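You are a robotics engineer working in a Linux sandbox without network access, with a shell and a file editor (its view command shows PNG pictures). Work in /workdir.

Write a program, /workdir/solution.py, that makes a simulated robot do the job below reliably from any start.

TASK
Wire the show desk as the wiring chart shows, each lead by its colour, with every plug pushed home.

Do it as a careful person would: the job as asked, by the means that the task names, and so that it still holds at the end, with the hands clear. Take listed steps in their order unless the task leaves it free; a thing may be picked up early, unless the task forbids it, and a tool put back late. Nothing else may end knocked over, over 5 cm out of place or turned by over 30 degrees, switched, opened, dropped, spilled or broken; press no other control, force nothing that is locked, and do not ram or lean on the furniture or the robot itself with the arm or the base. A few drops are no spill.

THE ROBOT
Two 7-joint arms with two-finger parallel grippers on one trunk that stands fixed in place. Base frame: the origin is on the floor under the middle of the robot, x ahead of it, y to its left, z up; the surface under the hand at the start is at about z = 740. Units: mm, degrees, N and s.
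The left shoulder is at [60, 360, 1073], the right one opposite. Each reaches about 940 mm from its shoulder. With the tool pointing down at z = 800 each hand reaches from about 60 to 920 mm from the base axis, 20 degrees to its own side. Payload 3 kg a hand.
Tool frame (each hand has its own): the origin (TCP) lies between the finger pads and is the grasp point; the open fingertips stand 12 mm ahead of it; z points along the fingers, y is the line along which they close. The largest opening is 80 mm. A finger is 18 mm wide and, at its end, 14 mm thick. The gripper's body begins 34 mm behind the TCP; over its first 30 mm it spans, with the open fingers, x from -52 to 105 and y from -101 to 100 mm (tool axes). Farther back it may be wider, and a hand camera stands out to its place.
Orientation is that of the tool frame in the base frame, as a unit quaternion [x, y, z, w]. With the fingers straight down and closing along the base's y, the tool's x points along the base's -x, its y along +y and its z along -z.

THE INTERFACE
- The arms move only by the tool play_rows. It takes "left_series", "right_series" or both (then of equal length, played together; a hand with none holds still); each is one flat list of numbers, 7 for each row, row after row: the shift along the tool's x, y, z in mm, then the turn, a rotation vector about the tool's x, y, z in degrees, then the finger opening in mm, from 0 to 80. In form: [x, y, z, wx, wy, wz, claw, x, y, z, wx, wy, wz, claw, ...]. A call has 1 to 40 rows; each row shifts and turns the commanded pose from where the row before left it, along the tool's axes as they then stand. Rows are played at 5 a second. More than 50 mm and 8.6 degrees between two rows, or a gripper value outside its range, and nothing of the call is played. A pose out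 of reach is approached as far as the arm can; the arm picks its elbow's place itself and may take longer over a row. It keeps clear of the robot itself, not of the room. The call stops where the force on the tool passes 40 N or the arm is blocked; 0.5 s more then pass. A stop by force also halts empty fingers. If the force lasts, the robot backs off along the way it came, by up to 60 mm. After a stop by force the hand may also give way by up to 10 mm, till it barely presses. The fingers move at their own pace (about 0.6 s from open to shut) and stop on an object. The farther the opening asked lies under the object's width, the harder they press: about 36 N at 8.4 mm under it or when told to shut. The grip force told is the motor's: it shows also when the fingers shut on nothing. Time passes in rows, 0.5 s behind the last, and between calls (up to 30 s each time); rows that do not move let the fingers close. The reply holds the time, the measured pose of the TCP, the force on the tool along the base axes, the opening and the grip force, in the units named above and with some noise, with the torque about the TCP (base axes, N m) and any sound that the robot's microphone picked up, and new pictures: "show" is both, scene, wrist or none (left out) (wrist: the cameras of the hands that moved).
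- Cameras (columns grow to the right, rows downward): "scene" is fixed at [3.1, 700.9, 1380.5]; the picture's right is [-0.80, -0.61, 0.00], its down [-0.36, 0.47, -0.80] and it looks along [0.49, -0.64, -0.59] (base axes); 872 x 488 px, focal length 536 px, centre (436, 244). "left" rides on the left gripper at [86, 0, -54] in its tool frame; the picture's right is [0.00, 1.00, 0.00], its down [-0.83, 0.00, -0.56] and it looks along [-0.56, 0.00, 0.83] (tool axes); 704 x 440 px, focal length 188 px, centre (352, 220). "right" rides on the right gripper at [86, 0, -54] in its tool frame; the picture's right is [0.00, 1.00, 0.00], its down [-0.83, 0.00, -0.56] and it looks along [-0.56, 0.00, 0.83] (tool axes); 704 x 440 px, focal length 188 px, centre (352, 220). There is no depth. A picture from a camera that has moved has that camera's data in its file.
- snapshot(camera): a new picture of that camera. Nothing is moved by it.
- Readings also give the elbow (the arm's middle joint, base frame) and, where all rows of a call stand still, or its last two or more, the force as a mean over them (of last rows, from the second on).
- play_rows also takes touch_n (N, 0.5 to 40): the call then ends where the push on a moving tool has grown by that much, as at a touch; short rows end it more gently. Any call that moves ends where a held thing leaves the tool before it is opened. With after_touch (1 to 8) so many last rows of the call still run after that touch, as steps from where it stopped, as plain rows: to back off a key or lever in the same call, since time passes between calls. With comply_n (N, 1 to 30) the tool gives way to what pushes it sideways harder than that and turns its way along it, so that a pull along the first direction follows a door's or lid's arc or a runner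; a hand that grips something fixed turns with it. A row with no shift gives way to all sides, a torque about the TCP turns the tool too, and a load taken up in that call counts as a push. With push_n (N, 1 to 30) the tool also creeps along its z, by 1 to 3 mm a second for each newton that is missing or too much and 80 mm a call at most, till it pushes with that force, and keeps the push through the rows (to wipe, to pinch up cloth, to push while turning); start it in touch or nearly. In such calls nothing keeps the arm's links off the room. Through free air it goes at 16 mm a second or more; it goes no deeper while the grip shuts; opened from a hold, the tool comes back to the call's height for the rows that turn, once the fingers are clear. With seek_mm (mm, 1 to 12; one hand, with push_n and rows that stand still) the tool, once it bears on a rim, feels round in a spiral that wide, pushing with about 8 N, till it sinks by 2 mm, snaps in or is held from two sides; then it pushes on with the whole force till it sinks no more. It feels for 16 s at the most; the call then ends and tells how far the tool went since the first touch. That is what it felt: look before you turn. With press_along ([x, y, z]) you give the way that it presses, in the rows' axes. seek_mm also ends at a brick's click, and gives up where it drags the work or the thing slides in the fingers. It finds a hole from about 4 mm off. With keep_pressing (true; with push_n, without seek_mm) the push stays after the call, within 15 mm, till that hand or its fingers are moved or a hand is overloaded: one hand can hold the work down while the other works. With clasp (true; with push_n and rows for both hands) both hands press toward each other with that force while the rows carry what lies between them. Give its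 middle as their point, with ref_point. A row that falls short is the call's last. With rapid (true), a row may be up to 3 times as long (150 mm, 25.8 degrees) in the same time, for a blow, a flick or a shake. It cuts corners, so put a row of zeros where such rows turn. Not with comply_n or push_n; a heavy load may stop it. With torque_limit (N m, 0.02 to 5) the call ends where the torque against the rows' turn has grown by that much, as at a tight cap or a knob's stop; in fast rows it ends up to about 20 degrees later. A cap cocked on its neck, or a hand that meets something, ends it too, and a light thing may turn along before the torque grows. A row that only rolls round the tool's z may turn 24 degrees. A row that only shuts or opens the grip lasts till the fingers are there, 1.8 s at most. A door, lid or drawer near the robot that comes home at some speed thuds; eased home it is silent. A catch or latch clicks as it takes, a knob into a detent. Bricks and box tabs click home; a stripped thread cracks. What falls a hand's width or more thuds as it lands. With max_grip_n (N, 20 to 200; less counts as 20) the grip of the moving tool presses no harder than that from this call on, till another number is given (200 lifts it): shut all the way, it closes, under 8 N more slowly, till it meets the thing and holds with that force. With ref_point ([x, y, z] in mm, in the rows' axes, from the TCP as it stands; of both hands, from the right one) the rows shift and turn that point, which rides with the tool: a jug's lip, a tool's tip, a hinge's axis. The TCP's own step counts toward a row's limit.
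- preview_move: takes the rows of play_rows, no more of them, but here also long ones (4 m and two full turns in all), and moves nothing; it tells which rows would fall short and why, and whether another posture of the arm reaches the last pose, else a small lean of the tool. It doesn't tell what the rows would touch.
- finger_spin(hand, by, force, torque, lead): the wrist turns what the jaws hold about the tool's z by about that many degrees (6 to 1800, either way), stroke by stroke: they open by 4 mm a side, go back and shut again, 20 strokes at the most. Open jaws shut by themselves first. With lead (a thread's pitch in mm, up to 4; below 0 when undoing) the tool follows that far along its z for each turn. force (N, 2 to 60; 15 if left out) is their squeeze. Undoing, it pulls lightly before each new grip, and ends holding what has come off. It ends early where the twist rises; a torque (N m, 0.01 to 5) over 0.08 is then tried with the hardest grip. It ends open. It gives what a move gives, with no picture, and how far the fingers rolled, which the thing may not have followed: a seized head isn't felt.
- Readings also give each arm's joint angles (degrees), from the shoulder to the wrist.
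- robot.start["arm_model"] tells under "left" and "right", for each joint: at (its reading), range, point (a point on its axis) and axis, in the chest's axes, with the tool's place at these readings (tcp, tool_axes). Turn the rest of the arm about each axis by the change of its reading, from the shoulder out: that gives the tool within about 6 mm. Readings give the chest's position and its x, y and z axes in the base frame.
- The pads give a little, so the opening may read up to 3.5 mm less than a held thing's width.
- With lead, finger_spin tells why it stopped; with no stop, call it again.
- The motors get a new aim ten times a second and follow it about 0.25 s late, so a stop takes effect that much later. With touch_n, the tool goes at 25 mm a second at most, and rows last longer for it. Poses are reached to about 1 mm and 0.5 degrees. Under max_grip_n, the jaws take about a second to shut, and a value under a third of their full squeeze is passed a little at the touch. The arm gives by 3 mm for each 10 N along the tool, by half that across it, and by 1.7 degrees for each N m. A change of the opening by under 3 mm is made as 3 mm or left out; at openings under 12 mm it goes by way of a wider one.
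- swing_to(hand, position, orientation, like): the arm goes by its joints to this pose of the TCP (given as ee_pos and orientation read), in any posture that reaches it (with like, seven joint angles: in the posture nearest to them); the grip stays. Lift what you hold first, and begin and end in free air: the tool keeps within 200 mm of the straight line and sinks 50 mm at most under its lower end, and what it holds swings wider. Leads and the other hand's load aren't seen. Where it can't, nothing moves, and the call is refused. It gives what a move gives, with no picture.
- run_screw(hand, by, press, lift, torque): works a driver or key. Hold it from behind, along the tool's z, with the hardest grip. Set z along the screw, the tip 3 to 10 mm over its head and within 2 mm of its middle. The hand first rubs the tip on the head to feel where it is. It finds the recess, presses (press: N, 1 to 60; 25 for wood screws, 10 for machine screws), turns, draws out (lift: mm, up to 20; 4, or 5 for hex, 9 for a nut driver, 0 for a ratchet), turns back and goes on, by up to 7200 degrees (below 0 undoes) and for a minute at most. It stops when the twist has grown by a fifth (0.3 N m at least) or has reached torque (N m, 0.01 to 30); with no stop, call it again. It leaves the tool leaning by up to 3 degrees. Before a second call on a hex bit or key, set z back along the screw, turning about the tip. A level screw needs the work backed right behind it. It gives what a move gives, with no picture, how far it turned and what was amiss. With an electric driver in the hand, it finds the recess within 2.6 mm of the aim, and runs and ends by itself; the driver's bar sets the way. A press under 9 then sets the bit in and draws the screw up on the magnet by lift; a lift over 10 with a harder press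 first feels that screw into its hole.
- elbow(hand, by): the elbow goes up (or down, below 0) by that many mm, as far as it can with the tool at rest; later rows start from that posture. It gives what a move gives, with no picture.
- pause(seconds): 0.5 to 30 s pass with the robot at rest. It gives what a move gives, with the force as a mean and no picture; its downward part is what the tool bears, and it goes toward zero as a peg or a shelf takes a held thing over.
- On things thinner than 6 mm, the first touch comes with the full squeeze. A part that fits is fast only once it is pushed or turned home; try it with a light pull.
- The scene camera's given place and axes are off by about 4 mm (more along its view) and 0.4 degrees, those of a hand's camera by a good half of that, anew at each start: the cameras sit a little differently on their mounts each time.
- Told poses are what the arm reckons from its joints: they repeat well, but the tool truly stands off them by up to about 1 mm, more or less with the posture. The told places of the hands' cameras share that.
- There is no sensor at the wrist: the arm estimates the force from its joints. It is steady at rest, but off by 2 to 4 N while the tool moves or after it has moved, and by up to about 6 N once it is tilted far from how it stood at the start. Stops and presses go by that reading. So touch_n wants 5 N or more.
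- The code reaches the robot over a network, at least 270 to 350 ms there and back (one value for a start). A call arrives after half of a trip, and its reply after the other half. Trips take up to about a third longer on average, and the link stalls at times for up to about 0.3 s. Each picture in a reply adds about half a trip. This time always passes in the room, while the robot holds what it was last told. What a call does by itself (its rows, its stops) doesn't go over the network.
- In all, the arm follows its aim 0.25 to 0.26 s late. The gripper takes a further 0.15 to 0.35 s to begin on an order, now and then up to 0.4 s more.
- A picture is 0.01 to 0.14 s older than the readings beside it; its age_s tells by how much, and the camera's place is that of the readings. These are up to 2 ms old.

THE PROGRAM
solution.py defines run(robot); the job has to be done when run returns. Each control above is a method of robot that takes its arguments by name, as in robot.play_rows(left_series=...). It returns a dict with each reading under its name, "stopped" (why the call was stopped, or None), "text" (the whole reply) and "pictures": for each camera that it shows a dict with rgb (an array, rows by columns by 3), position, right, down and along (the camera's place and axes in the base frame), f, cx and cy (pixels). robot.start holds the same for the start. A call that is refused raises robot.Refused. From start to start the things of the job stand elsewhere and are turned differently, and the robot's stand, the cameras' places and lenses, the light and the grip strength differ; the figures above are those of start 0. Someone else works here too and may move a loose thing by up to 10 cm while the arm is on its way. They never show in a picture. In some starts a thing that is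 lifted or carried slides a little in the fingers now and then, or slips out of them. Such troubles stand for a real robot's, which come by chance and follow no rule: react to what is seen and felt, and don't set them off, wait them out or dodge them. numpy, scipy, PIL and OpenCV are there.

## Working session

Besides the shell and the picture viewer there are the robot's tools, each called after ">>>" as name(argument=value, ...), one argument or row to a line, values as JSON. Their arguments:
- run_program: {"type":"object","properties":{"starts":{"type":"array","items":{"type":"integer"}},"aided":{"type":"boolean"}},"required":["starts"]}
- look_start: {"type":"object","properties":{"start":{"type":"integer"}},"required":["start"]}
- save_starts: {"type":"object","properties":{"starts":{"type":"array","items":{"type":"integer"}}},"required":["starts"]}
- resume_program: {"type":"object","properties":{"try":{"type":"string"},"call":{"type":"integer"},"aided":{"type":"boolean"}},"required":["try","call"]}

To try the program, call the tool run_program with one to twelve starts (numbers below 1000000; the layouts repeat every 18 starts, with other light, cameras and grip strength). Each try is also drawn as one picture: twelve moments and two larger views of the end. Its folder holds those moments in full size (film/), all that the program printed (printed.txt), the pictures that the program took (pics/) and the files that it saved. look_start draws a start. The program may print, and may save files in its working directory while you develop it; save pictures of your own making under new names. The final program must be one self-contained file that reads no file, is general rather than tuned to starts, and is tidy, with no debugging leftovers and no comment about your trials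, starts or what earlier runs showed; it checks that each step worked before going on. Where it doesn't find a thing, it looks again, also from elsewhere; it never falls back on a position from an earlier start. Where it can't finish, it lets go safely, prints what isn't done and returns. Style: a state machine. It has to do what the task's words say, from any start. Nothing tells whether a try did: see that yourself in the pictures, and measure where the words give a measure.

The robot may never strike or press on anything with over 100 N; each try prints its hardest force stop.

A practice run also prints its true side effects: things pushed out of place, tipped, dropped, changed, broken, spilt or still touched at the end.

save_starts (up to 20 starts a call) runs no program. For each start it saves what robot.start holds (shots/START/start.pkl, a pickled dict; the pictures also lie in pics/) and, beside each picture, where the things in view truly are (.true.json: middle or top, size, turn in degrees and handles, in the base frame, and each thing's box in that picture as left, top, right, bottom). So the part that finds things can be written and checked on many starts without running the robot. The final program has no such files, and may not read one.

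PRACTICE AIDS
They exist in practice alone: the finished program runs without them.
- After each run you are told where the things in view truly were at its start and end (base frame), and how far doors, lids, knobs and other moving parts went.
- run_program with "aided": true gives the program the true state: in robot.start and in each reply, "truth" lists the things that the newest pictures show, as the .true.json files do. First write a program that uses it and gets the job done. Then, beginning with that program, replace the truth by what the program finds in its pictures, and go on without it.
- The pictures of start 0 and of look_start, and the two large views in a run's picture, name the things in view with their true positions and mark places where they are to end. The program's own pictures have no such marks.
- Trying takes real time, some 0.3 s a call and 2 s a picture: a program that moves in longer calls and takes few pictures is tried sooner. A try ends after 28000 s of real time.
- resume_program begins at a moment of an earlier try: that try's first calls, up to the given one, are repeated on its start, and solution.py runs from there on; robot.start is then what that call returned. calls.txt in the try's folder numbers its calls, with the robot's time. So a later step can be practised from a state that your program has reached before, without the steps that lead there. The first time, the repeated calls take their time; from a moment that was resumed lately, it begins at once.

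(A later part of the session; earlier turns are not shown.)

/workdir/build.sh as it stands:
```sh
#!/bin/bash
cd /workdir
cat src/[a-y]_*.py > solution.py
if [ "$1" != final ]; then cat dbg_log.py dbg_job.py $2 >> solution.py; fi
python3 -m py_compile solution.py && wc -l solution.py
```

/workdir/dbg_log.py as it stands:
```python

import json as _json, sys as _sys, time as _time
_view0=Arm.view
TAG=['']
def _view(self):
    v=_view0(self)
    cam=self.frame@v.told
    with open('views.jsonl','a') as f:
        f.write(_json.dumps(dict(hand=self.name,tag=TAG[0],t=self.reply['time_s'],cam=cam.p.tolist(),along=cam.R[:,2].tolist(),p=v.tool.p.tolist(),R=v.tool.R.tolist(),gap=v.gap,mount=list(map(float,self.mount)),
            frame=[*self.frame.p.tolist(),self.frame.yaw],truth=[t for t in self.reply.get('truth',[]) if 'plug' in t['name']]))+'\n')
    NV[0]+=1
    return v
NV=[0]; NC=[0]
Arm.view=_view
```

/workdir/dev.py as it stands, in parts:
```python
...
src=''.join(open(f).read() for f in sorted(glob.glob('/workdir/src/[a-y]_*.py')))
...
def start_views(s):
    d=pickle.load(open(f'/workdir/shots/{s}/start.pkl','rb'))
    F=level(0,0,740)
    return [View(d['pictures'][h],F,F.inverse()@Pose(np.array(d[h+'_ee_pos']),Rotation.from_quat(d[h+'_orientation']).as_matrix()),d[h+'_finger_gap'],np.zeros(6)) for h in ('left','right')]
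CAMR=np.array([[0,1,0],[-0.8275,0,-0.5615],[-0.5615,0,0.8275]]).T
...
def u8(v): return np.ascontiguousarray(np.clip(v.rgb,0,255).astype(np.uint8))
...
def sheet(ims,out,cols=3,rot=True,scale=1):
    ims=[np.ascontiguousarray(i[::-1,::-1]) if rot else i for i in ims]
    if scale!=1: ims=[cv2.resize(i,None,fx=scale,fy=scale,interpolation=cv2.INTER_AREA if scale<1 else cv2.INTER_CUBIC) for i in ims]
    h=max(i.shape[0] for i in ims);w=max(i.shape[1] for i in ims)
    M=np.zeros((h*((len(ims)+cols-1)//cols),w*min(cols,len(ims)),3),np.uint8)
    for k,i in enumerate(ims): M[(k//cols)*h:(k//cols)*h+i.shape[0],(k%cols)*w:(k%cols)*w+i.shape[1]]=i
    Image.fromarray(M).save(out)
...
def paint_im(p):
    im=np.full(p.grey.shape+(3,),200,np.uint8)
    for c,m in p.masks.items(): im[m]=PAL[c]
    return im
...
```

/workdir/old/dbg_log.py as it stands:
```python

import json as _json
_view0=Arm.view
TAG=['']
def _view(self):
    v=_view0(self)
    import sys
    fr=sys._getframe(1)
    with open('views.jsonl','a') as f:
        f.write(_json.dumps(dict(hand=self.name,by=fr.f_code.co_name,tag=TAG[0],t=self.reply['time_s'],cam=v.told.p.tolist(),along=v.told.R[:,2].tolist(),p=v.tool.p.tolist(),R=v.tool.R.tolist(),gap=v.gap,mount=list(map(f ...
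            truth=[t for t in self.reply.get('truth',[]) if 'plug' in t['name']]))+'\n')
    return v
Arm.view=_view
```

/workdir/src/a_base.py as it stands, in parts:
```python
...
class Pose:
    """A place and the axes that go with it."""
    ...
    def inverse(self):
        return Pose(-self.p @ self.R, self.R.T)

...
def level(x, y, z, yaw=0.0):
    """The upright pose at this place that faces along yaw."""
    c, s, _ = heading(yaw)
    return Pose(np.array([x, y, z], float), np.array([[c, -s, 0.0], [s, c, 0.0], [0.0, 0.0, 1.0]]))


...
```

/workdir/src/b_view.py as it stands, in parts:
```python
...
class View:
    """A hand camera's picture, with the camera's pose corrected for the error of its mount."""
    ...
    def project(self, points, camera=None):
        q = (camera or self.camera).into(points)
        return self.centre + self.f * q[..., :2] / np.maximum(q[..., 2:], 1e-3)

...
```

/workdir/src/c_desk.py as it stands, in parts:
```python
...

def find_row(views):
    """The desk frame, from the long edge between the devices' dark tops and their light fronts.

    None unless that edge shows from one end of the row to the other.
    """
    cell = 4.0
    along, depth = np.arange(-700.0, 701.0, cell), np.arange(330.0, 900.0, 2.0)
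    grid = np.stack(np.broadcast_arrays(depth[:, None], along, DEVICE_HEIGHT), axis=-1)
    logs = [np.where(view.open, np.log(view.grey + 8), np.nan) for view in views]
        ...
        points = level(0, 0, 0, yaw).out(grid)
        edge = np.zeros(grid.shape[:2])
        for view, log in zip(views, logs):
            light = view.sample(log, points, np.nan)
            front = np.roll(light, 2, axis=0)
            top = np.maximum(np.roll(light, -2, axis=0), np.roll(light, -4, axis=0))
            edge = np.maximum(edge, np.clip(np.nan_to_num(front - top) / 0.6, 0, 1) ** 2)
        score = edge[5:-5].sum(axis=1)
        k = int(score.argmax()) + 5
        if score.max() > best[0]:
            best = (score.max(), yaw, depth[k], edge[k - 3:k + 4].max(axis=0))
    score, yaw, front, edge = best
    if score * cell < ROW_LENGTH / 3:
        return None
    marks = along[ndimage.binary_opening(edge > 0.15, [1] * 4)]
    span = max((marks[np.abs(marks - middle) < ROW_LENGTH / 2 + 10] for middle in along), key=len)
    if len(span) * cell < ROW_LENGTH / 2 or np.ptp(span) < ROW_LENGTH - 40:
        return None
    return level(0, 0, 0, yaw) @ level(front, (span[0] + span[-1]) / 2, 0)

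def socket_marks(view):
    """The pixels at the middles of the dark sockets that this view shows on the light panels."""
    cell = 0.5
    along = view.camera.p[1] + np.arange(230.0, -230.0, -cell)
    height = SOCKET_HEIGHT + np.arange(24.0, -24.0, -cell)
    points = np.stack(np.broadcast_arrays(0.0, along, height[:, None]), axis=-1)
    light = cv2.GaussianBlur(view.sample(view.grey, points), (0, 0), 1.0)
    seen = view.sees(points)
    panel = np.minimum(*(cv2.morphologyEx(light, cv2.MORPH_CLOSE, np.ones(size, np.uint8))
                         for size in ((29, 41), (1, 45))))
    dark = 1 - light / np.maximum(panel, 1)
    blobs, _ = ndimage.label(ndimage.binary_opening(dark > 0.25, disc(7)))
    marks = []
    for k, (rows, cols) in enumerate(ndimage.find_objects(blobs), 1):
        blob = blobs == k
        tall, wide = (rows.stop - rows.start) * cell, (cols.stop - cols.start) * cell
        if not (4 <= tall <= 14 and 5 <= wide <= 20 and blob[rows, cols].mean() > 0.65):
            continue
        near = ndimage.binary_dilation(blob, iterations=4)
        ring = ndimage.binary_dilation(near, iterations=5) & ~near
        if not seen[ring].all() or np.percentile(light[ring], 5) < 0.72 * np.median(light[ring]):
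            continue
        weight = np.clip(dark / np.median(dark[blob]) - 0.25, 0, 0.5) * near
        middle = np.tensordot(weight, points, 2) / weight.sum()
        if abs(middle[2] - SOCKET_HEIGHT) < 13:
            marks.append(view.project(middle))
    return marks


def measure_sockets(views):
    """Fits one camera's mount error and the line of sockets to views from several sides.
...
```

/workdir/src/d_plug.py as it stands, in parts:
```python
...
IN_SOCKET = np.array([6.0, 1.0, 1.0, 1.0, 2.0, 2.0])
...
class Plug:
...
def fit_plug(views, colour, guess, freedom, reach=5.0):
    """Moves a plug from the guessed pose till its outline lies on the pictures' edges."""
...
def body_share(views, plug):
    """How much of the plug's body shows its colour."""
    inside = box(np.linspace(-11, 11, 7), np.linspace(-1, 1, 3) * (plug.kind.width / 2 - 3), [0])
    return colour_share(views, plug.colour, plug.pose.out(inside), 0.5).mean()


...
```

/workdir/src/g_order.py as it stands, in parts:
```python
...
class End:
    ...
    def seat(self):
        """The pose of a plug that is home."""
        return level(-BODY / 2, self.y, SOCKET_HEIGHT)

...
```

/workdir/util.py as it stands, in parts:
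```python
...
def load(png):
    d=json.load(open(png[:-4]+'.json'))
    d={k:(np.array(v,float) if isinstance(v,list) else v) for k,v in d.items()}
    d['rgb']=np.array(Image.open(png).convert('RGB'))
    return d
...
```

```bash
cd /workdir && cat > t_row4.py <<'EOF'
import dev
from dev import *
fs=src[src.index('def find_row'):src.index('def socket_marks')].replace("        k = int(score.argmax()) + 5\n","        k = int(score.argmax()) + 5\n        STASH.append((yaw,depth[5:-5],score))\n")
dev.STASH=[];exec(fs,dev.__dict__)
TRUE={0:(545,3),1:(595,-47),2:(595,-47),3:(545,-47),4:(695,-96),5:(595,-47),6:(645,54),7:(595,3),8:(595,-96),9:(645,54),10:(695,3),11:(545,3),12:(695,-96),13:(595,-146),14:(645,-146),15:(645,-96),16:(695,-47),17:(545,-47)}
E=[];R=[]
for s in sorted(int(x) for x in os.listdir('shots')):
    dev.STASH.clear(); V=start_views(s); r=dev.find_row(V); x=TRUE[s%18][0]
    best=max(sc.max() for _,_,sc in dev.STASH)
    riv=max((sc[k],yaw,d[k]-x) for yaw,d,sc in dev.STASH for k in [np.argmax(sc*((np.abs(d-x)>16)|(abs(yaw)>2)))])
    R.append((riv[0]/best,best,*riv,s))
    if r is None: print(s,s%18,None); continue
    e=np.array([*(r.p[:2]-TRUE[s%18]),r.yaw]);E.append(e)
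    if abs(e[0])>7 or abs(e[1])>15 or abs(e[2])>1: print(s,s%18,e)
E=np.array(E);print(len(R),len(E),np.percentile(E,[0,5,50,95,100],axis=0))
np.set_printoptions(precision=2);print(np.array(sorted(R)[-6:]))
EOF
python3 t_row4.py
```

```text
40072 4 None
40098 12 None
159 157 [[-3.  -6.   0. ]
 [-1.  -2.2  0. ]
 [ 1.   2.   0. ]
 [ 5.   8.   0. ]
 [ 7.  10.   1. ]]
[[    0.63   195.45   124.03     2.      91.   40045.  ]
 [    0.64   190.88   121.88     2.      93.       1.  ]
 [    0.64   205.21   131.46     2.      91.       8.  ]
 [    0.64   164.18   105.32     2.      89.   40043.  ]
 [    0.65   181.61   118.48     2.      87.   40049.  ]
 [    0.67   179.61   119.45     2.      91.   50043.  ]]
```

```bash
cd /workdir && rm -rf old/src_049 && cp -r src old/src_049 && ./build.sh final && awk 'length>120' solution.py | wc -l; python3 -m pyflakes solution.py 2>&1 | head
```

```text
1597 solution.py
0
python3.13: No module named pyflakes
```

>>> run_program(
  starts=[60001,60003,60004,60005,60006,60007,60008,60010,60011,60014,60016,60017],
)

```text
start 60001: the program ran to its end; ended at 915 s after 404 calls; force stops 0; side effects: none; picture: runs/051_start60001/film.png
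truly, at the start (base frame, mm): yellow lead middle [354.0, 236.0, 744.0]; yellow plug middle [483.0, 223.0, 746.0], turned -103.0 degrees; yellow plug middle [460.0, 171.0, 746.0], turned -107.0 degrees; green lead middle [357.0, 303.0, 744.0]; green plug middle [462.0, 377.0, 747.0], turned -67.0 degrees; green plug middle [487.0, 322.0, 747.0], turned -70.0 degrees; red lead middle [343.0, 112.0, 745.0]; red plug middle [463.0, 147.0, 749.0], turned 115.0 degrees; red plug middle [466.0, 95.0, 747.0], turned 76.0 degrees; orange lead middle [388.0, -136.0, 743.0]; orange plug middle [515.0, -145.0, 745.0], turned -108.0 degrees; orange plug middle [497.0, -202.0, 745.0], turned -108.0 degrees; black lead middle [419.0, -2.0, 743.0]; black plug middle [547.0, -6.0, 746.0], turned -106.0 degrees; black plug middle [532.0, -64.0, 746.0], turned -106.0 degrees; blue lead middle [380.0, -233.0, 743.0]
truly, at the end (base frame, mm): yellow lead middle [475.0, 271.0, 755.0]; yellow plug middle [580.0, 397.0, 772.0], turned -90.0 degrees; yellow plug middle [580.0, 140.0, 773.0], turned -91.0 degrees; green lead middle [473.0, 224.0, 755.0]; green plug middle [582.0, 351.0, 772.0], turned -90.0 degrees; green plug middle [582.0, 102.0, 772.0], turned -91.0 degrees; red lead middle [473.0, 161.0, 759.0]; red plug middle [591.0, 64.0, 772.0], turned 90.0 degrees; red plug middle [591.0, 260.0, 772.0], turned 90.0 degrees; orange lead middle [465.0, -71.0, 754.0]; orange plug middle [580.0, 26.0, 772.0], turned -90.0 degrees; orange plug middle [580.0, -165.0, 772.0], turned -90.0 degrees; black lead middle [472.0, -132.0, 756.0]; black plug middle [581.0, -12.0, 772.0], turned -90.0 degrees; black plug middle [581.0, -255.0, 772.0], turned -90.0 degrees; blue lead middle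 [474.0, -216.0, 755.0]

start 60003: the program ran to its end; ended at 891 s after 389 calls; force stops 0; side effects: none; picture: runs/051_start60003/film.png
truly, at the start (base frame, mm): yellow lead middle [396.0, 242.0, 743.0]; yellow plug middle [517.0, 282.0, 746.0], turned -85.0 degrees; yellow plug middle [522.0, 222.0, 746.0], turned -85.0 degrees; green lead middle [389.0, 365.0, 743.0]; green plug middle [518.0, 383.0, 747.0], turned -95.0 degrees; green plug middle [512.0, 323.0, 747.0], turned -95.0 degrees; red lead middle [456.0, 119.0, 743.0]; red plug middle [584.0, 148.0, 747.0], turned -91.0 degrees; red plug middle [583.0, 88.0, 747.0], turned -90.0 degrees; orange lead middle [382.0, -75.0, 743.0]; orange plug middle [507.0, -49.0, 745.0], turned -92.0 degrees; orange plug middle [505.0, -109.0, 745.0], turned -92.0 degrees; black lead middle [468.0, 2.0, 743.0]; black plug middle [595.0, 4.0, 746.0], turned -100.0 degrees; black plug middle [585.0, -55.0, 746.0], turned -100.0 degrees; blue lead middle [420.0, -260.0, 743.0]
truly, at the end (base frame, mm): yellow lead middle [526.0, 308.0, 754.0]; yellow plug middle [630.0, 447.0, 772.0], turned -89.0 degrees; yellow plug middle [630.0, 190.0, 772.0], turned -90.0 degrees; green lead middle [525.0, 280.0, 757.0]; green plug middle [632.0, 401.0, 772.0], turned -90.0 degrees; green plug middle [632.0, 153.0, 772.0], turned -91.0 degrees; red lead middle [528.0, 196.0, 755.0]; red plug middle [641.0, 310.0, 772.0], turned -90.0 degrees; red plug middle [641.0, 114.0, 772.0], turned -90.0 degrees; orange lead middle [519.0, -28.0, 755.0]; orange plug middle [630.0, 76.0, 772.0], turned -89.0 degrees; orange plug middle [630.0, -114.0, 773.0], turned -91.0 degrees; black lead middle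 [524.0, -70.0, 754.0]; black plug middle [631.0, 38.0, 772.0], turned -90.0 degrees; black plug middle [631.0, -204.0, 772.0], turned -91.0 degrees; blue lead middle [524.0, -165.0, 757.0]

start 60004: the program ran to its end; ended at 872 s after 378 calls; force stops 0; side effects: none; picture: runs/051_start60004/film.png
truly, at the start (base frame, mm): yellow lead middle [474.0, 302.0, 744.0]; yellow plug middle [595.0, 260.0, 746.0], turned -124.0 degrees; yellow plug middle [561.0, 210.0, 746.0], turned -124.0 degrees; green lead middle [482.0, 331.0, 744.0]; green plug middle [595.0, 395.0, 747.0], turned -78.0 degrees; green plug middle [612.0, 336.0, 747.0], turned -74.0 degrees; red lead middle [462.0, 93.0, 743.0]; red plug middle [584.0, 142.0, 747.0], turned -81.0 degrees; red plug middle [593.0, 83.0, 747.0], turned -81.0 degrees; orange lead middle [424.0, -70.0, 743.0]; orange plug middle [546.0, -31.0, 746.0], turned -86.0 degrees; orange plug middle [550.0, -91.0, 745.0], turned -86.0 degrees; black lead middle [526.0, -11.0, 743.0]; black plug middle [646.0, -54.0, 746.0], turned -123.0 degrees; black plug middle [613.0, -104.0, 746.0], turned -123.0 degrees; blue lead middle [521.0, -209.0, 743.0]
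truly, at the end (base frame, mm): yellow lead middle [578.0, 263.0, 752.0]; yellow plug middle [680.0, 397.0, 772.0], turned -90.0 degrees; yellow plug middle [680.0, 140.0, 772.0], turned -91.0 degrees; green lead middle [577.0, 234.0, 754.0]; green plug middle [682.0, 351.0, 772.0], turned -90.0 degrees; green plug middle [682.0, 102.0, 772.0], turned -91.0 degrees; red lead middle [573.0, 164.0, 756.0]; red plug middle [691.0, 260.0, 772.0], turned -90.0 degrees; red plug middle [691.0, 64.0, 772.0], turned -90.0 degrees; orange lead middle [566.0, -67.0, 762.0]; orange plug middle [680.0, 26.0, 772.0], turned -90.0 degrees; orange plug middle [680.0, -165.0, 772.0], turned -90.0 degrees; black lead middle [574.0, -145.0, 753.0]; black plug middle [681.0, -12.0, 772.0], turned -89.0 degrees; black plug middle [681.0, -255.0, 772.0], turned -90.0 degrees; blue lead middle [584.0, -203.0, 755.0]

start 60005: the program ran to its end; ended at 819 s after 364 calls; force stops 0; side effects: none; picture: runs/051_start60005/film.png
truly, at the start (base frame, mm): yellow lead middle [318.0, 252.0, 743.0]; yellow plug middle [441.0, 216.0, 746.0], turned -120.0 degrees; yellow plug middle [411.0, 164.0, 746.0], turned -120.0 degrees; green lead middle [345.0, 355.0, 743.0]; green plug middle [468.0, 397.0, 747.0], turned -85.0 degrees; green plug middle [474.0, 337.0, 747.0], turned -84.0 degrees; red lead middle [340.0, 58.0, 743.0]; red plug middle [468.0, 86.0, 747.0], turned -91.0 degrees; red plug middle [467.0, 26.0, 747.0], turned -91.0 degrees; orange lead middle [355.0, -142.0, 743.0]; orange plug middle [482.0, -152.0, 745.0], turned -107.0 degrees; orange plug middle [464.0, -209.0, 745.0], turned -109.0 degrees; black lead middle [298.0, -92.0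, 744.0]; black plug middle [410.0, -22.0, 746.0], turned -66.0 degrees; black plug middle [414.0, -62.0, 746.0], turned -68.0 degrees; blue lead middle [320.0, -254.0, 743.0]
truly, at the end (base frame, mm): yellow lead middle [431.0, 267.0, 756.0]; yellow plug middle [530.0, 397.0, 772.0], turned -89.0 degrees; yellow plug middle [530.0, 141.0, 772.0], turned -93.0 degrees; green lead middle [423.0, 231.0, 753.0]; green plug middle [532.0, 351.0, 772.0], turned -90.0 degrees; green plug middle [532.0, 103.0, 772.0], turned -91.0 degrees; red lead middle [423.0, 164.0, 756.0]; red plug middle [541.0, 260.0, 772.0], turned -90.0 degrees; red plug middle [541.0, 64.0, 772.0], turned -90.0 degrees; orange lead middle [421.0, -87.0, 753.0]; orange plug middle [530.0, 26.0, 773.0], turned -90.0 degrees; orange plug middle [530.0, -165.0, 771.0], turned -89.0 degrees; black lead middle [422.0, -123.0, 755.0]; black plug middle [531.0, -12.0, 772.0], turned -90.0 degrees; black plug middle [531.0, -254.0, 772.0], turned -92.0 degrees; blue lead middle [424.0, -215.0, 756.0]

start 60006: the program ran to its end; ended at 894 s after 408 calls; force stops 0; side effects: none; picture: runs/051_start60006/film.png
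truly, at the start (base frame, mm): yellow lead middle [410.0, 52.0, 743.0]; yellow plug middle [527.0, 103.0, 746.0], turned -80.0 degrees; yellow plug middle [537.0, 44.0, 746.0], turned -80.0 degrees; green lead middle [433.0, 206.0, 743.0]; green plug middle [560.0, 231.0, 747.0], turned -92.0 degrees; green plug middle [558.0, 171.0, 747.0], turned -92.0 degrees; red lead middle [512.0, -8.0, 743.0]; red plug middle [641.0, 16.0, 747.0], turned -93.0 degrees; red plug middle [638.0, -44.0, 747.0], turned -92.0 degrees; orange lead middle [408.0, -290.0, 743.0]; orange plug middle [513.0, -217.0, 745.0], turned -69.0 degrees; orange plug middle [535.0, -273.0, 745.0], turned -70.0 degrees; black lead middle [443.0, -123.0, 743.0]; black plug middle [566.0, -85.0, 746.0], turned -86.0 degrees; black plug middle [570.0, -145.0, 746.0], turned -86.0 degrees; blue lead middle [401.0, -348.0, 743.0]
truly, at the end (base frame, mm): yellow lead middle [575.0, 169.0, 757.0]; yellow plug middle [680.0, 297.0, 772.0], turned -90.0 degrees; yellow plug middle [680.0, 40.0, 773.0], turned -90.0 degrees; green lead middle [573.0, 126.0, 756.0]; green plug middle [682.0, 251.0, 772.0], turned -90.0 degrees; green plug middle [682.0, 2.0, 772.0], turned -90.0 degrees; red lead middle [574.0, 64.0, 755.0]; red plug middle [691.0, 160.0, 772.0], turned -90.0 degrees; red plug middle [691.0, -36.0, 772.0], turned -90.0 degrees; orange lead middle [565.0, -171.0, 754.0]; orange plug middle [680.0, -74.0, 772.0], turned -89.0 degrees; orange plug middle [681.0, -265.0, 772.0], turned -90.0 degrees; black lead middle [583.0, -211.0, 755.0]; black plug middle [681.0, -112.0, 772.0], turned -90.0 degrees; black plug middle [681.0, -355.0, 772.0], turned -91.0 degrees; blue lead middle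 [577.0, -311.0, 754.0]

start 60007: the program ran to its end; ended at 776 s after 347 calls; force stops 0; side effects: none; picture: runs/051_start60007/film.png
truly, at the start (base frame, mm): yellow lead middle [374.0, 105.0, 744.0]; yellow plug middle [503.0, 102.0, 746.0], turned -109.0 degrees; yellow plug middle [485.0, 43.0, 746.0], turned -103.0 degrees; green lead middle [356.0, 136.0, 745.0]; green plug middle [441.0, 231.0, 747.0], turned -57.0 degrees; green plug middle [479.0, 186.0, 747.0], turned -56.0 degrees; red lead middle [383.0, -40.0, 743.0]; red plug middle [513.0, -28.0, 747.0], turned -98.0 degrees; red plug middle [505.0, -88.0, 747.0], turned -98.0 degrees; orange lead middle [401.0, -348.0, 744.0]; orange plug middle [506.0, -276.0, 745.0], turned -68.0 degrees; orange plug middle [529.0, -331.0, 745.0], turned -68.0 degrees; black lead middle [400.0, -137.0, 743.0]; black plug middle [527.0, -156.0, 746.0], turned -112.0 degrees; black plug middle [505.0, -212.0, 746.0], turned -112.0 degrees; blue lead middle [313.0, -361.0, 743.0]
truly, at the end (base frame, mm): yellow lead middle [475.0, 120.0, 755.0]; yellow plug middle [580.0, 247.0, 772.0], turned -90.0 degrees; yellow plug middle [580.0, -10.0, 772.0], turned -90.0 degrees; green lead middle [478.0, 67.0, 751.0]; green plug middle [578.0, 200.0, 770.0], turned -76.0 degrees; green plug middle [582.0, -48.0, 772.0], turned -90.0 degrees; red lead middle [473.0, 14.0, 755.0]; red plug middle [591.0, 110.0, 772.0], turned -90.0 degrees; red plug middle [591.0, -86.0, 772.0], turned -90.0 degrees; orange lead middle [473.0, -242.0, 754.0]; orange plug middle [580.0, -124.0, 772.0], turned -89.0 degrees; orange plug middle [581.0, -315.0, 772.0], turned -90.0 degrees; black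 lead middle [472.0, -277.0, 757.0]; black plug middle [581.0, -162.0, 772.0], turned -90.0 degrees; black plug middle [581.0, -405.0, 772.0], turned -91.0 degrees; blue lead middle [475.0, -363.0, 753.0]

start 60008: the program ran to its end; ended at 923 s after 402 calls; force stops 0; side effects: none; picture: runs/051_start60008/film.png
truly, at the start (base frame, mm): yellow lead middle [483.0, -16.0, 744.0]; yellow plug middle [561.0, 86.0, 746.0], turned -53.0 degrees; yellow plug middle [598.0, 38.0, 746.0], turned -51.0 degrees; green lead middle [424.0, 160.0, 743.0]; green plug middle [548.0, 201.0, 747.0], turned -85.0 degrees; green plug middle [553.0, 142.0, 747.0], turned -85.0 degrees; red lead middle [429.0, -48.0, 745.0]; red plug middle [560.0, -25.0, 747.0], turned -91.0 degrees; red plug middle [554.0, -85.0, 747.0], turned -98.0 degrees; orange lead middle [428.0, -335.0, 743.0]; orange plug middle [553.0, -312.0, 745.0], turned -93.0 degrees; orange plug middle [550.0, -371.0, 745.0], turned -93.0 degrees; black lead middle [418.0, -190.0, 743.0]; black plug middle [541.0, -151.0, 746.0], turned -86.0 degrees; black plug middle [545.0, -211.0, 746.0], turned -86.0 degrees; blue lead middle [349.0, -347.0, 743.0]
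truly, at the end (base frame, mm): yellow lead middle [528.0, 114.0, 752.0]; yellow plug middle [630.0, 247.0, 772.0], turned -89.0 degrees; yellow plug middle [630.0, -10.0, 772.0], turned -90.0 degrees; green lead middle [523.0, 74.0, 754.0]; green plug middle [632.0, 201.0, 772.0], turned -89.0 degrees; green plug middle [632.0, -48.0, 772.0], turned -91.0 degrees; red lead middle [524.0, 11.0, 756.0]; red plug middle [641.0, 110.0, 772.0], turned -90.0 degrees; red plug middle [641.0, -86.0, 772.0], turned -90.0 degrees; orange lead middle [516.0, -228.0, 752.0]; orange plug middle [630.0, -124.0, 772.0], turned -89.0 degrees; orange plug middle [630.0, -314.0, 771.0], turned -91.0 degrees; black lead middle [546.0, -313.0, 753.0]; black plug middle [631.0, -162.0, 772.0], turned -90.0 degrees; black plug middle [630.0, -405.0, 772.0], turned -89.0 degrees; blue lead middle [524.0, -365.0, 755.0]

start 60010: the program ran to its end; ended at 786 s after 346 calls; force stops 0; side effects: none; picture: runs/051_start60010/film.png
truly, at the start (base frame, mm): yellow lead middle [524.0, 116.0, 743.0]; yellow plug middle [630.0, 188.0, 746.0], turned -69.0 degrees; yellow plug middle [651.0, 132.0, 746.0], turned -69.0 degrees; green lead middle [442.0, 250.0, 743.0]; green plug middle [553.0, 318.0, 747.0], turned -72.0 degrees; green plug middle [572.0, 261.0, 747.0], turned -72.0 degrees; red lead middle [495.0, 29.0, 743.0]; red plug middle [616.0, 80.0, 747.0], turned -81.0 degrees; red plug middle [626.0, 21.0, 747.0], turned -81.0 degrees; orange lead middle [460.0, -178.0, 743.0]; orange plug middle [588.0, -189.0, 745.0], turned -109.0 degrees; orange plug middle [568.0, -246.0, 745.0], turned -108.0 degrees; black lead middle [506.0, -77.0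, 743.0]; black plug middle [622.0, -23.0, 746.0], turned -79.0 degrees; black plug middle [634.0, -82.0, 746.0], turned -79.0 degrees; blue lead middle [469.0, -299.0, 743.0]
truly, at the end (base frame, mm): yellow lead middle [576.0, 215.0, 754.0]; yellow plug middle [680.0, 347.0, 772.0], turned -89.0 degrees; yellow plug middle [680.0, 91.0, 772.0], turned -92.0 degrees; green lead middle [577.0, 191.0, 757.0]; green plug middle [682.0, 301.0, 772.0], turned -90.0 degrees; green plug middle [682.0, 52.0, 772.0], turned -91.0 degrees; red lead middle [574.0, 108.0, 754.0]; red plug middle [691.0, 210.0, 772.0], turned -90.0 degrees; red plug middle [691.0, 14.0, 772.0], turned -90.0 degrees; orange lead middle [570.0, -127.0, 755.0]; orange plug middle [680.0, -24.0, 772.0], turned -89.0 degrees; orange plug middle [680.0, -214.0, 772.0], turned -91.0 degrees; black lead middle [573.0, -174.0, 754.0]; black plug middle [681.0, -62.0, 772.0], turned -90.0 degrees; black plug middle [681.0, -304.0, 772.0], turned -91.0 degrees; blue lead middle [574.0, -265.0, 757.0]

start 60011: the program ran to its end; ended at 974 s after 434 calls; force stops 0; side effects: none; picture: runs/051_start60011/film.png
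truly, at the start (base frame, mm): yellow lead middle [294.0, 192.0, 744.0]; yellow plug middle [415.0, 150.0, 746.0], turned -123.0 degrees; yellow plug middle [383.0, 100.0, 746.0], turned -123.0 degrees; green lead middle [352.0, 261.0, 743.0]; green plug middle [467.0, 327.0, 747.0], turned -72.0 degrees; green plug middle [481.0, 268.0, 747.0], turned -73.0 degrees; red lead middle [359.0, 48.0, 743.0]; red plug middle [480.0, 104.0, 747.0], turned -86.0 degrees; red plug middle [484.0, 43.0, 747.0], turned -86.0 degrees; orange lead middle [358.0, -197.0, 743.0]; orange plug middle [485.0, -212.0, 745.0], turned -110.0 degrees; orange plug middle [464.0, -268.0, 745.0], turned -110.0 degrees; black lead middle [348.0, -101.0, 743.0]; black plug middle [471.0, -67.0, 746.0], turned -88.0 degrees; black plug middle [473.0, -127.0, 746.0], turned -88.0 degrees; blue lead middle [339.0, -409.0, 743.0]
truly, at the end (base frame, mm): yellow lead middle [426.0, 212.0, 756.0]; yellow plug middle [530.0, 347.0, 773.0], turned -90.0 degrees; yellow plug middle [530.0, 90.0, 772.0], turned -91.0 degrees; green lead middle [425.0, 182.0, 754.0]; green plug middle [532.0, 300.0, 772.0], turned -88.0 degrees; green plug middle [532.0, 53.0, 772.0], turned -92.0 degrees; red lead middle [425.0, 108.0, 755.0]; red plug middle [541.0, 210.0, 772.0], turned -90.0 degrees; red plug middle [541.0, 14.0, 772.0], turned -90.0 degrees; orange lead middle [414.0, -120.0, 754.0]; orange plug middle [530.0, -24.0, 772.0], turned -89.0 degrees; orange plug middle [530.0, -215.0, 772.0], turned -91.0 degrees; black lead middle [422.0, -182.0, 754.0]; black plug middle [531.0, -62.0, 772.0], turned -90.0 degrees; black plug middle [531.0, -305.0, 772.0], turned -90.0 degrees; blue lead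 middle [424.0, -266.0, 756.0]

start 60014: the program ran to its end; ended at 766 s after 346 calls; force stops 0; side effects: none; picture: runs/051_start60014/film.png
truly, at the start (base frame, mm): yellow lead middle [404.0, 132.0, 743.0]; yellow plug middle [523.0, 179.0, 746.0], turned -82.0 degrees; yellow plug middle [532.0, 120.0, 746.0], turned -82.0 degrees; green lead middle [314.0, 254.0, 743.0]; green plug middle [433.0, 306.0, 747.0], turned -80.0 degrees; green plug middle [444.0, 247.0, 747.0], turned -80.0 degrees; red lead middle [363.0, 35.0, 744.0]; red plug middle [490.0, 76.0, 747.0], turned -83.0 degrees; red plug middle [491.0, 14.0, 747.0], turned -88.0 degrees; orange lead middle [326.0, -247.0, 745.0]; orange plug middle [414.0, -154.0, 746.0], turned -59.0 degrees; orange plug middle [447.0, -205.0, 746.0], turned -56.0 degrees; black lead middle [380.0, -42.0, 743.0]; black plug middle [508.0, -42.0, 746.0], turned -103.0 degrees; black plug middle [495.0, -101.0, 746.0], turned -104.0 degrees; blue lead middle [397.0, -240.0, 743.0]
truly, at the end (base frame, mm): yellow lead middle [476.0, 211.0, 755.0]; yellow plug middle [580.0, 347.0, 772.0], turned -90.0 degrees; yellow plug middle [580.0, 91.0, 772.0], turned -91.0 degrees; green lead middle [475.0, 189.0, 757.0]; green plug middle [582.0, 301.0, 772.0], turned -90.0 degrees; green plug middle [582.0, 52.0, 772.0], turned -90.0 degrees; red lead middle [474.0, 109.0, 755.0]; red plug middle [591.0, 210.0, 772.0], turned -90.0 degrees; red plug middle [591.0, 14.0, 772.0], turned -90.0 degrees; orange lead middle [465.0, -122.0, 754.0]; orange plug middle [580.0, -24.0, 772.0], turned -90.0 degrees; orange plug middle [581.0, -215.0, 772.0], turned -90.0 degrees; black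 lead middle [472.0, -182.0, 756.0]; black plug middle [581.0, -62.0, 772.0], turned -90.0 degrees; black plug middle [581.0, -305.0, 772.0], turned -91.0 degrees; blue lead middle [474.0, -265.0, 755.0]

start 60016: the program ran to its end; ended at 755 s after 314 calls; force stops 0; side effects: none; picture: runs/051_start60016/film.png
truly, at the start (base frame, mm): yellow lead middle [534.0, 148.0, 743.0]; yellow plug middle [657.0, 113.0, 746.0], turned -119.0 degrees; yellow plug middle [628.0, 61.0, 746.0], turned -119.0 degrees; green lead middle [477.0, 268.0, 743.0]; green plug middle [602.0, 307.0, 747.0], turned -86.0 degrees; green plug middle [606.0, 247.0, 747.0], turned -86.0 degrees; red lead middle [510.0, 20.0, 743.0]; red plug middle [639.0, -6.0, 747.0], turned -115.0 degrees; red plug middle [613.0, -61.0, 747.0], turned -115.0 degrees; orange lead middle [437.0, -325.0, 743.0]; orange plug middle [537.0, -244.0, 745.0], turned -65.0 degrees; orange plug middle [563.0, -299.0, 745.0], turned -65.0 degrees; black lead middle [501.0, -196.0, 743.0]; black plug middle [620.0, -148.0, 746.0], turned -82.0 degrees; black plug middle [629.0, -208.0, 746.0], turned -82.0 degrees; blue lead middle [495.0, -489.0, 743.0]
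truly, at the end (base frame, mm): yellow lead middle [582.0, 153.0, 755.0]; yellow plug middle [680.0, 297.0, 772.0], turned -89.0 degrees; yellow plug middle [680.0, 40.0, 772.0], turned -90.0 degrees; green lead middle [573.0, 127.0, 755.0]; green plug middle [682.0, 251.0, 772.0], turned -90.0 degrees; green plug middle [682.0, 2.0, 772.0], turned -91.0 degrees; red lead middle [584.0, 92.0, 756.0]; red plug middle [691.0, 160.0, 772.0], turned -90.0 degrees; red plug middle [691.0, -36.0, 772.0], turned -90.0 degrees; orange lead middle [565.0, -170.0, 754.0]; orange plug middle [680.0, -74.0, 772.0], turned -89.0 degrees; orange plug middle [680.0, -264.0, 772.0], turned -91.0 degrees; black lead middle [572.0, -232.0, 754.0]; black plug middle [681.0, -112.0, 772.0], turned -89.0 degrees; black plug middle [681.0, -355.0, 772.0], turned -90.0 degrees; blue lead middle [574.0, -316.0, 756.0]

start 60017: the program ran to its end; ended at 2141 s after 918 calls; force stops 0; side effects: none; picture: runs/051_start60017/film.png
truly, at the start (base frame, mm): yellow lead middle [332.0, 117.0, 744.0]; yellow plug middle [440.0, 187.0, 746.0], turned -70.0 degrees; yellow plug middle [458.0, 131.0, 746.0], turned -75.0 degrees; green lead middle [422.0, 337.0, 743.0]; green plug middle [548.0, 367.0, 747.0], turned -90.0 degrees; green plug middle [548.0, 307.0, 747.0], turned -90.0 degrees; red lead middle [352.0, 69.0, 745.0]; red plug middle [481.0, 54.0, 747.0], turned -105.0 degrees; red plug middle [467.0, 9.0, 747.0], turned -105.0 degrees; orange lead middle [371.0, -157.0, 743.0]; orange plug middle [498.0, -168.0, 745.0], turned -108.0 degrees; orange plug middle [479.0, -225.0, 745.0], turned -108.0 degrees; black lead middle [371.0, -33.0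, 743.0]; black plug middle [499.0, -44.0, 746.0], turned -109.0 degrees; black plug middle [479.0, -101.0, 746.0], turned -109.0 degrees; blue lead middle [409.0, -342.0, 743.0]
truly, at the end (base frame, mm): yellow lead middle [481.0, 215.0, 756.0]; yellow plug middle [580.0, 347.0, 772.0], turned -90.0 degrees; yellow plug middle [580.0, 90.0, 772.0], turned -91.0 degrees; green lead middle [474.0, 184.0, 754.0]; green plug middle [582.0, 301.0, 772.0], turned -90.0 degrees; green plug middle [582.0, 52.0, 772.0], turned -91.0 degrees; red lead middle [475.0, 107.0, 756.0]; red plug middle [591.0, 210.0, 772.0], turned -90.0 degrees; red plug middle [591.0, 14.0, 772.0], turned -90.0 degrees; orange lead middle [465.0, -120.0, 754.0]; orange plug middle [580.0, -24.0, 772.0], turned -90.0 degrees; orange plug middle [580.0, -215.0, 772.0], turned -90.0 degrees; black lead middle [472.0, -182.0, 757.0]; black plug middle [581.0, -61.0, 772.0], turned -91.0 degrees; black plug middle [581.0, -305.0, 772.0], turned -90.0 degrees; blue lead middle [474.0, -267.0, 755.0]
Not done: the green plug is not home in the device.
```

```bash
cd /workdir && cat > fv.py <<'EOF'
"""views of a final-build run, with frames and mounts recomputed as the program does"""
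from dev import *
def raw(f,F,mount=np.zeros(6),gap=80):
    j=json.load(open(f[:-4]+'.json')); j['rgb']=np.array(Image.open(f).convert('RGB'))
    R=np.column_stack([j[k] for k in ('right','down','along')])@CAMR.T
    v=View(j,F,F.inverse()@Pose(np.array(j['position'])-R@[86,0,-54],R),gap,mount); v.file=f; v.j=j; return v
def toolpose(f,F):
    j=json.load(open(f[:-4]+'.json')); R=np.column_stack([j[k] for k in ('right','down','along')])@CAMR.T
    return F.inverse()@Pose(np.array(j['position'])-R@[86,0,-54],R)
num=lambda f:int(os.path.basename(f).split('_')[0])
class Run:
    def __init__(s,name):
        s.d=d='/workdir/runs/'+name
        s.files={h:sorted(glob.glob(f'{d}/pics/*_{h}.png'),key=num) for h in ('left','right')}
        c=d+'/frames.pkl'
        if os.path.exists(c): r=pickle.load(open(c,'rb'))
        else:
            F0=level(0,0,740); V=[raw(s.files[h][0],F0) for h in s.files]
            F=F0@(find_row(V) or find_row(V+[raw(s.files[h][1],F0) for h in s.files])); r={}
            for h,fs in s.files.items():
                V=[raw(f,F) for f in fs[:12] if abs(toolpose(f,F).pitch+22)<1.5]
                m,o,ys=measure_sockets(V); G=F@o; r[h]=([*G.p,G.yaw],m,ys)
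            pickle.dump(r,open(c,'wb'))
        s.F={h:level(*r[h][0]) for h in r}; s.mount={h:r[h][1] for h in r}; s.ys={h:r[h][2] for h in r}
    def view(s,f,gap=80):
        if isinstance(f,int): f=[x for h in s.files for x in s.files[h] if num(x)==f][0]
        h='left' if 'left' in f else 'right'; return raw(f,s.F[h],s.mount[h],gap)
    def surveys(s,h):
        fs=[f for f in s.files[h] if (lambda t:abs(t.p[2]-160)<4 and abs(t.pitch-18)<2)(toolpose(f,s.F[h]))]
        return [fs[k:k+3] for k in range(0,len(fs),3)]
    def y(s,n):
        y=SOCK[n]; h='left' if n[0] in 'YGR' else 'right'
        return min(s.ys[h],key=lambda v:abs(v-y))
SOCK=dict(Yd=392,Gd=347,Rd=256,Ym=136,Gm=98,Rm=60,Om=22,Km=-16,Bm=-92,Od=-169,Kd=-259,Bd=-349)
CN=dict(Y='yellow',G='green',R='red',O='orange',K='black',B='blue')
EOF
cat > t_gd.py <<'EOF'
from fv import *
ims=[]
for name in ('051_start60007','051_start60017'):
    r=Run(name); seat=level(-14,r.y('Gd'),32); print(name,r.mount['left']); k=0
    for fs in r.surveys('left'):
        V=[r.view(f) for f in fs]
        if body_share(V,Plug('green',seat))<0.02: continue
        p=fit_plug(V,'green',seat,IN_SOCKET); d=seat.inverse()@p.pose
        print([num(f) for f in fs],d.p,Rotation.from_matrix(d.R).as_rotvec(degrees=True),'m %.2f share %.2f'%(p.match,body_share(V,p)),['%.2f'%body_share([v],p) for v in V])
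        k+=1
        if k>7: break
    V=[r.view(f) for f in r.surveys('left')[-1]]
    for v in V:
        c=v.project(seat.p).astype(int); x0,y0=np.clip(c-[45,35],0,None)
        for im in (u8(v),paint_im(v.paint)): ims.append(cv2.resize(im[y0:y0+70,x0:x0+90],None,fx=3,fy=3,interpolation=cv2.INTER_NEAREST))
sheet(ims,'v/a.png',cols=6)
EOF
python3 t_gd.py; cat src/d_plug.py
```

```text
051_start60007 [-3.1  0.8 -0.4  0.   0.3 -0.2]
[220, 223, 225] [-6.6 -1.1  4.7] [-1.  31.7  7. ] m 0.49 share 0.86 ['1.00', '0.00', '0.71']
[392, 394, 397] [-6.6 -1.3  4.7] [-1.1 31.4  6.7] m 0.50 share 0.86 ['1.00', '0.00', '0.71']
051_start60017 [-2.2  0.3  0.5  0.1 -0.3  0.1]
[131, 134, 136] [0.6 0.2 0.9] [4.3 2.5 1.3] m 1.00 share 1.00 ['1.00', '0.00', '1.00']
[156, 158, 161] [0.2 0.2 1. ] [4.1 1.1 0.8] m 1.00 share 1.00 ['1.00', '0.00', '1.00']
[178, 180, 182] [0.1 0.3 1.1] [ 4.   1.4 -0.2] m 1.00 share 1.00 ['1.00', '0.00', '1.00']
[199, 201, 203] [0.2 0.5 0.8] [4.5 0.9 0.4] m 1.00 share 1.00 ['1.00', '0.00', '1.00']
[369, 371, 373] [0.2 0.3 1. ] [4.  1.5 0.7] m 0.99 share 1.00 ['1.00', '0.00', '1.00']
[389, 391, 393] [0.2 0.4 1. ] [4.  1.9 0.9] m 0.98 share 1.00 ['1.00', '0.00', '1.00']
[413, 415, 417] [0.1 0.2 1.1] [4.1 1.2 0.8] m 0.99 share 1.00 ['1.00', '0.00', '1.00']
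[433, 435, 437] [0.3 0.4 0.6] [3.7 1.  0.7] m 0.96 share 1.00 ['1.00', '0.00', '1.00']

# ---------------------------------------------------------------------------------- the plugs
# A plug's frame has its origin in the middle of the body, x toward the tip and z up.

ON_TABLE = np.array([6.0, 6.0, 2.0, 4.0, 3.0, 12.0])    # how far a fit may stray: shifts, turns
UNDER_HAND = np.array([4.0, 4.0, 0.3, 1.0, 1.0, 6.0])
IN_HAND = np.array([1.0, 0.4, 4.0, 1.0, 8.0, 1.5])
IN_SOCKET = np.array([6.0, 1.0, 1.0, 1.0, 2.0, 2.0])


def rod(radii_at):
    """The rims of a round solid along x, from pairs of x and radius."""
    angles = np.linspace(0, 2 * np.pi, 24, endpoint=False)
    return np.vstack([np.column_stack([np.full(24, x), r * np.cos(angles), r * np.sin(angles)])
                      for x, r in radii_at])


def body_points(kind):
    if kind.round:
        r, x = kind.width / 2, BODY / 2
        return rod([(-x, r - 0.5), (0.5 - x, r), (x - 0.5, r), (x, r - 0.5)])
    half, bevel = np.array([BODY, kind.width, kind.height]) / 2, 1.3
    return np.vstack([box([-1, 1], [-1, 1], [-1, 1]) * (half - bevel * (1 - axis)) for axis in np.eye(3)])


def tip_points(kind):
    if kind.round:
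        return rod([(BODY / 2, 3.2), (BODY / 2 + kind.tip, 3.2)])
    return box([BODY / 2, BODY / 2 + kind.tip], np.array([-1, 1]) * (kind.width / 2 - 2.5),
               np.array([-1, 1]) * (kind.height / 2 - 2.5))


BOOT_POINTS = rod([(-BODY / 2, 3.4), (-BODY / 2 - BOOT, 2.6)])


@dataclass(eq=False)
class Plug:
    colour: str
    pose: Pose
    match: float = 0.0              # the share of its outline that the pictures bear out

    @property
    def kind(self):
        return KINDS[self.colour]

    def top(self):
        """Points all over the top of the body, the boot and the tip."""
        kind, half = self.kind, BODY / 2
        across = np.linspace(-1, 1, 5)
        return self.pose.out(np.vstack([
            box(np.linspace(-half, half, 8), across * kind.width / 2, [kind.height / 2]),
            box(np.arange(-half - BOOT, half + kind.tip + 1, 3), across[::2] * 3.4, [3.4])]))


def outline_edges(view, colour, pose, span):
    """Points on the outline of a plug at this pose, and where the picture has an edge near each.

    Returns the points in the plug's frame, the outline's normals, the edges' pixels and their
    weights, or None where too little of the outline shows.
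    """
    kind, paint = KINDS[colour], view.paint
    body = body_points(kind)
    corners = view.project(pose.out(body)).astype(np.float32)
    hull = cv2.convexHull(corners, returnPoints=False)[:, 0]
    if not 15 < cv2.arcLength(corners[hull], True) < 900:
        return None
    points, normals = [], []
    for a, b in zip(hull, np.roll(hull, -1)):
        du, dv = corners[b] - corners[a]
        length = np.hypot(du, dv)
        count = max(int(round(length / 1.5)), int(length > 0.7))
        points += [body[a] + (body[b] - body[a]) * (k + 0.5) / count for k in range(count)]
        normals += [np.array([dv, -du]) / (length + 1e-9)] * count
    points, normals = np.array(points), np.array(normals)
    pixels = view.project(pose.out(points))
    covers = [view.outline(pose.out(BOOT_POINTS))]
    if colour == 'black':
        covers.append(view.outline(pose.out(tip_points(kind))))
    free = np.array([all(cv2.pointPolygonTest(cover, tuple(map(float, pixel)), True) < -1.5 for cover in covers)
                     for pixel in pixels + normals])
    hidden = ~view.open | paint.foreign(colour)
    free &= pixel_values(hidden, pixels + 1.5 * normals, 1.0) + pixel_values(hidden, pixels - normals, 1.0) < 0.2
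    if free.sum() < 8:
        return None
    points, normals, pixels = points[free], normals[free], pixels[free]
    steps = np.arange(-span - 1, span + 1.01, 0.25)
    profile = pixel_values(paint.strength(colour), pixels[:, None] + steps[:, None] * normals[:, None])
    drop, steps = profile[:, :-8] - profile[:, 8:], steps[4:-4]
    peak = (drop * (1 - 0.3 * (steps / span) ** 2)).argmax(axis=1)
    height = drop[np.arange(len(peak)), peak]
    near = np.clip(drop - 0.7 * height[:, None], 0, None) * (np.abs(steps - steps[peak][:, None]) < 1.6)
    edges = pixels + normals * ((near @ steps) / (near.sum(axis=1) + 1e-9))[:, None]
    return points, normals, edges, np.clip(height / 0.3, 0, 1) * (height > 0.1)


def fit_plug(views, colour, guess, freedom, reach=5.0):
    """Moves a plug from the guessed pose till its outline lies on the pictures' edges."""
    change, match = np.zeros(7), 0.0      # the pose's change, and the outline's swell in pixels
    freedom = np.append(freedom, 0.4)
    for span in (reach, reach, 3.0, 2.0, 2.0):
        found = [(view, outline_edges(view, colour, guess.nudged(change[:6]), span)) for view in views]
        found = [(view, *edges) for view, edges in found if edges]
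        if not found:
            return Plug(colour, guess)
        weight = np.concatenate([edges[-1] for edges in found])

        def misses(x):
            pose = guess.nudged(x[:6])
            return x[6] + np.concatenate([((view.project(pose.out(points)) - edges) * normals).sum(axis=1)
                                          for view, points, normals, edges, _ in found])

        change = least_squares(lambda x: np.concatenate([misses(x) * weight / 0.7, x / freedom]),
                               change, loss='soft_l1', xtol=1e-3, ftol=1e-3, max_nfev=8).x
        match = np.mean(weight * (np.abs(misses(change)) < 1.0))
    return Plug(colour, guess.nudged(change[:6]), match)


def body_share(views, plug):
    """How much of the plug's body shows its colour."""
    inside = box(np.linspace(-11, 11, 7), np.linspace(-1, 1, 3) * (plug.kind.width / 2 - 3), [0])
    return colour_share(views, plug.colour, plug.pose.out(inside), 0.5).mean()


def tail_share(views, plug):
    """How well the pictures show a cord of the plug's colour behind it and none ahead of it."""
    steps = np.arange(3.0, 28.0, 2.0)
    bends = np.arange(-4, 5)[:, None] * 2.0 * (np.clip(steps - BOOT, 0, None) / 18) ** 1.5
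    line = np.stack(np.broadcast_arrays(BODY / 2 + steps, bends, -steps / 12), axis=-1)
    behind, ahead = (colour_share(views, plug.colour, plug.pose.out(line * [way, 1, 1]), 0.5).mean(axis=1).max()
                     for way in (-1, 1))
    return behind - 0.5 * ahead


def plug_template(kind, yaw, cell):
    """Weights for a map seen from above that favour a body with a cord behind it and nothing around it."""
    steps = np.arange(-40.0, 41.0, cell)
    x, y, _ = level(0, 0, 0, yaw).into(box(steps, steps, [0])).T
    parts = ((1.0, outside(x, y, -12, 12, kind.width / 2 - 2)),
             (-0.6, outside(x, np.abs(y) - kind.width / 2 - 4, -12, 12, 0)),
             (0.5, outside(x, y, -37, -17, 0)), (-0.3, outside(x, y, 17, 21, 0)))
    parts = [(weight, np.clip(1 - distance / cell, 0, 1)) for weight, distance in parts]
    return sum(weight * part / part.sum() for weight, part in parts).reshape(len(steps), -1)


def find_plugs(views, colour, area):
    """The loose plugs of this colour in this area of the table, best first."""
    kind, yaws = KINDS[colour], np.arange(0, 360, 6)
    points = area.grid(kind.height / 2)
    share = colour_share(views, colour, points)
    scores = np.array([cv2.filter2D(share, -1, plug_template(kind, yaw, area.cell)) for yaw in yaws])
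    score = scores.max(axis=0)
    peaks = np.argwhere((score > 0.65) & (score == ndimage.maximum_filter(score, int(18 / area.cell))))
    plugs = []
    for row, col in sorted(peaks, key=lambda peak: -score[tuple(peak)])[:7]:
        plug = fit_plug(views, colour, level(*points[row, col], yaws[scores[:, row, col].argmax()]), ON_TABLE)
        reverse = Plug(colour, plug.pose.nudged([0, 0, 0, 0, 0, 180]), plug.match)
        plug = max(plug, reverse, key=lambda way: tail_share(views, way))
        if (plug.match > 0.55 and kind.height / 2 - 3 < plug.pose.p[2] < 24 and plug.pose.p[0] < -10
                and body_share(views, plug) > 0.6 and tail_share(views, plug) > 0.2):
            plugs.append(plug)
    plugs.sort(key=lambda plug: -plug.match)
    return [plug for k, plug in enumerate(plugs)
            if all(outside(*better.pose.into(plug.pose.p)[:2], -BODY, BODY, 0) > 8 for better in plugs[:k])]
```

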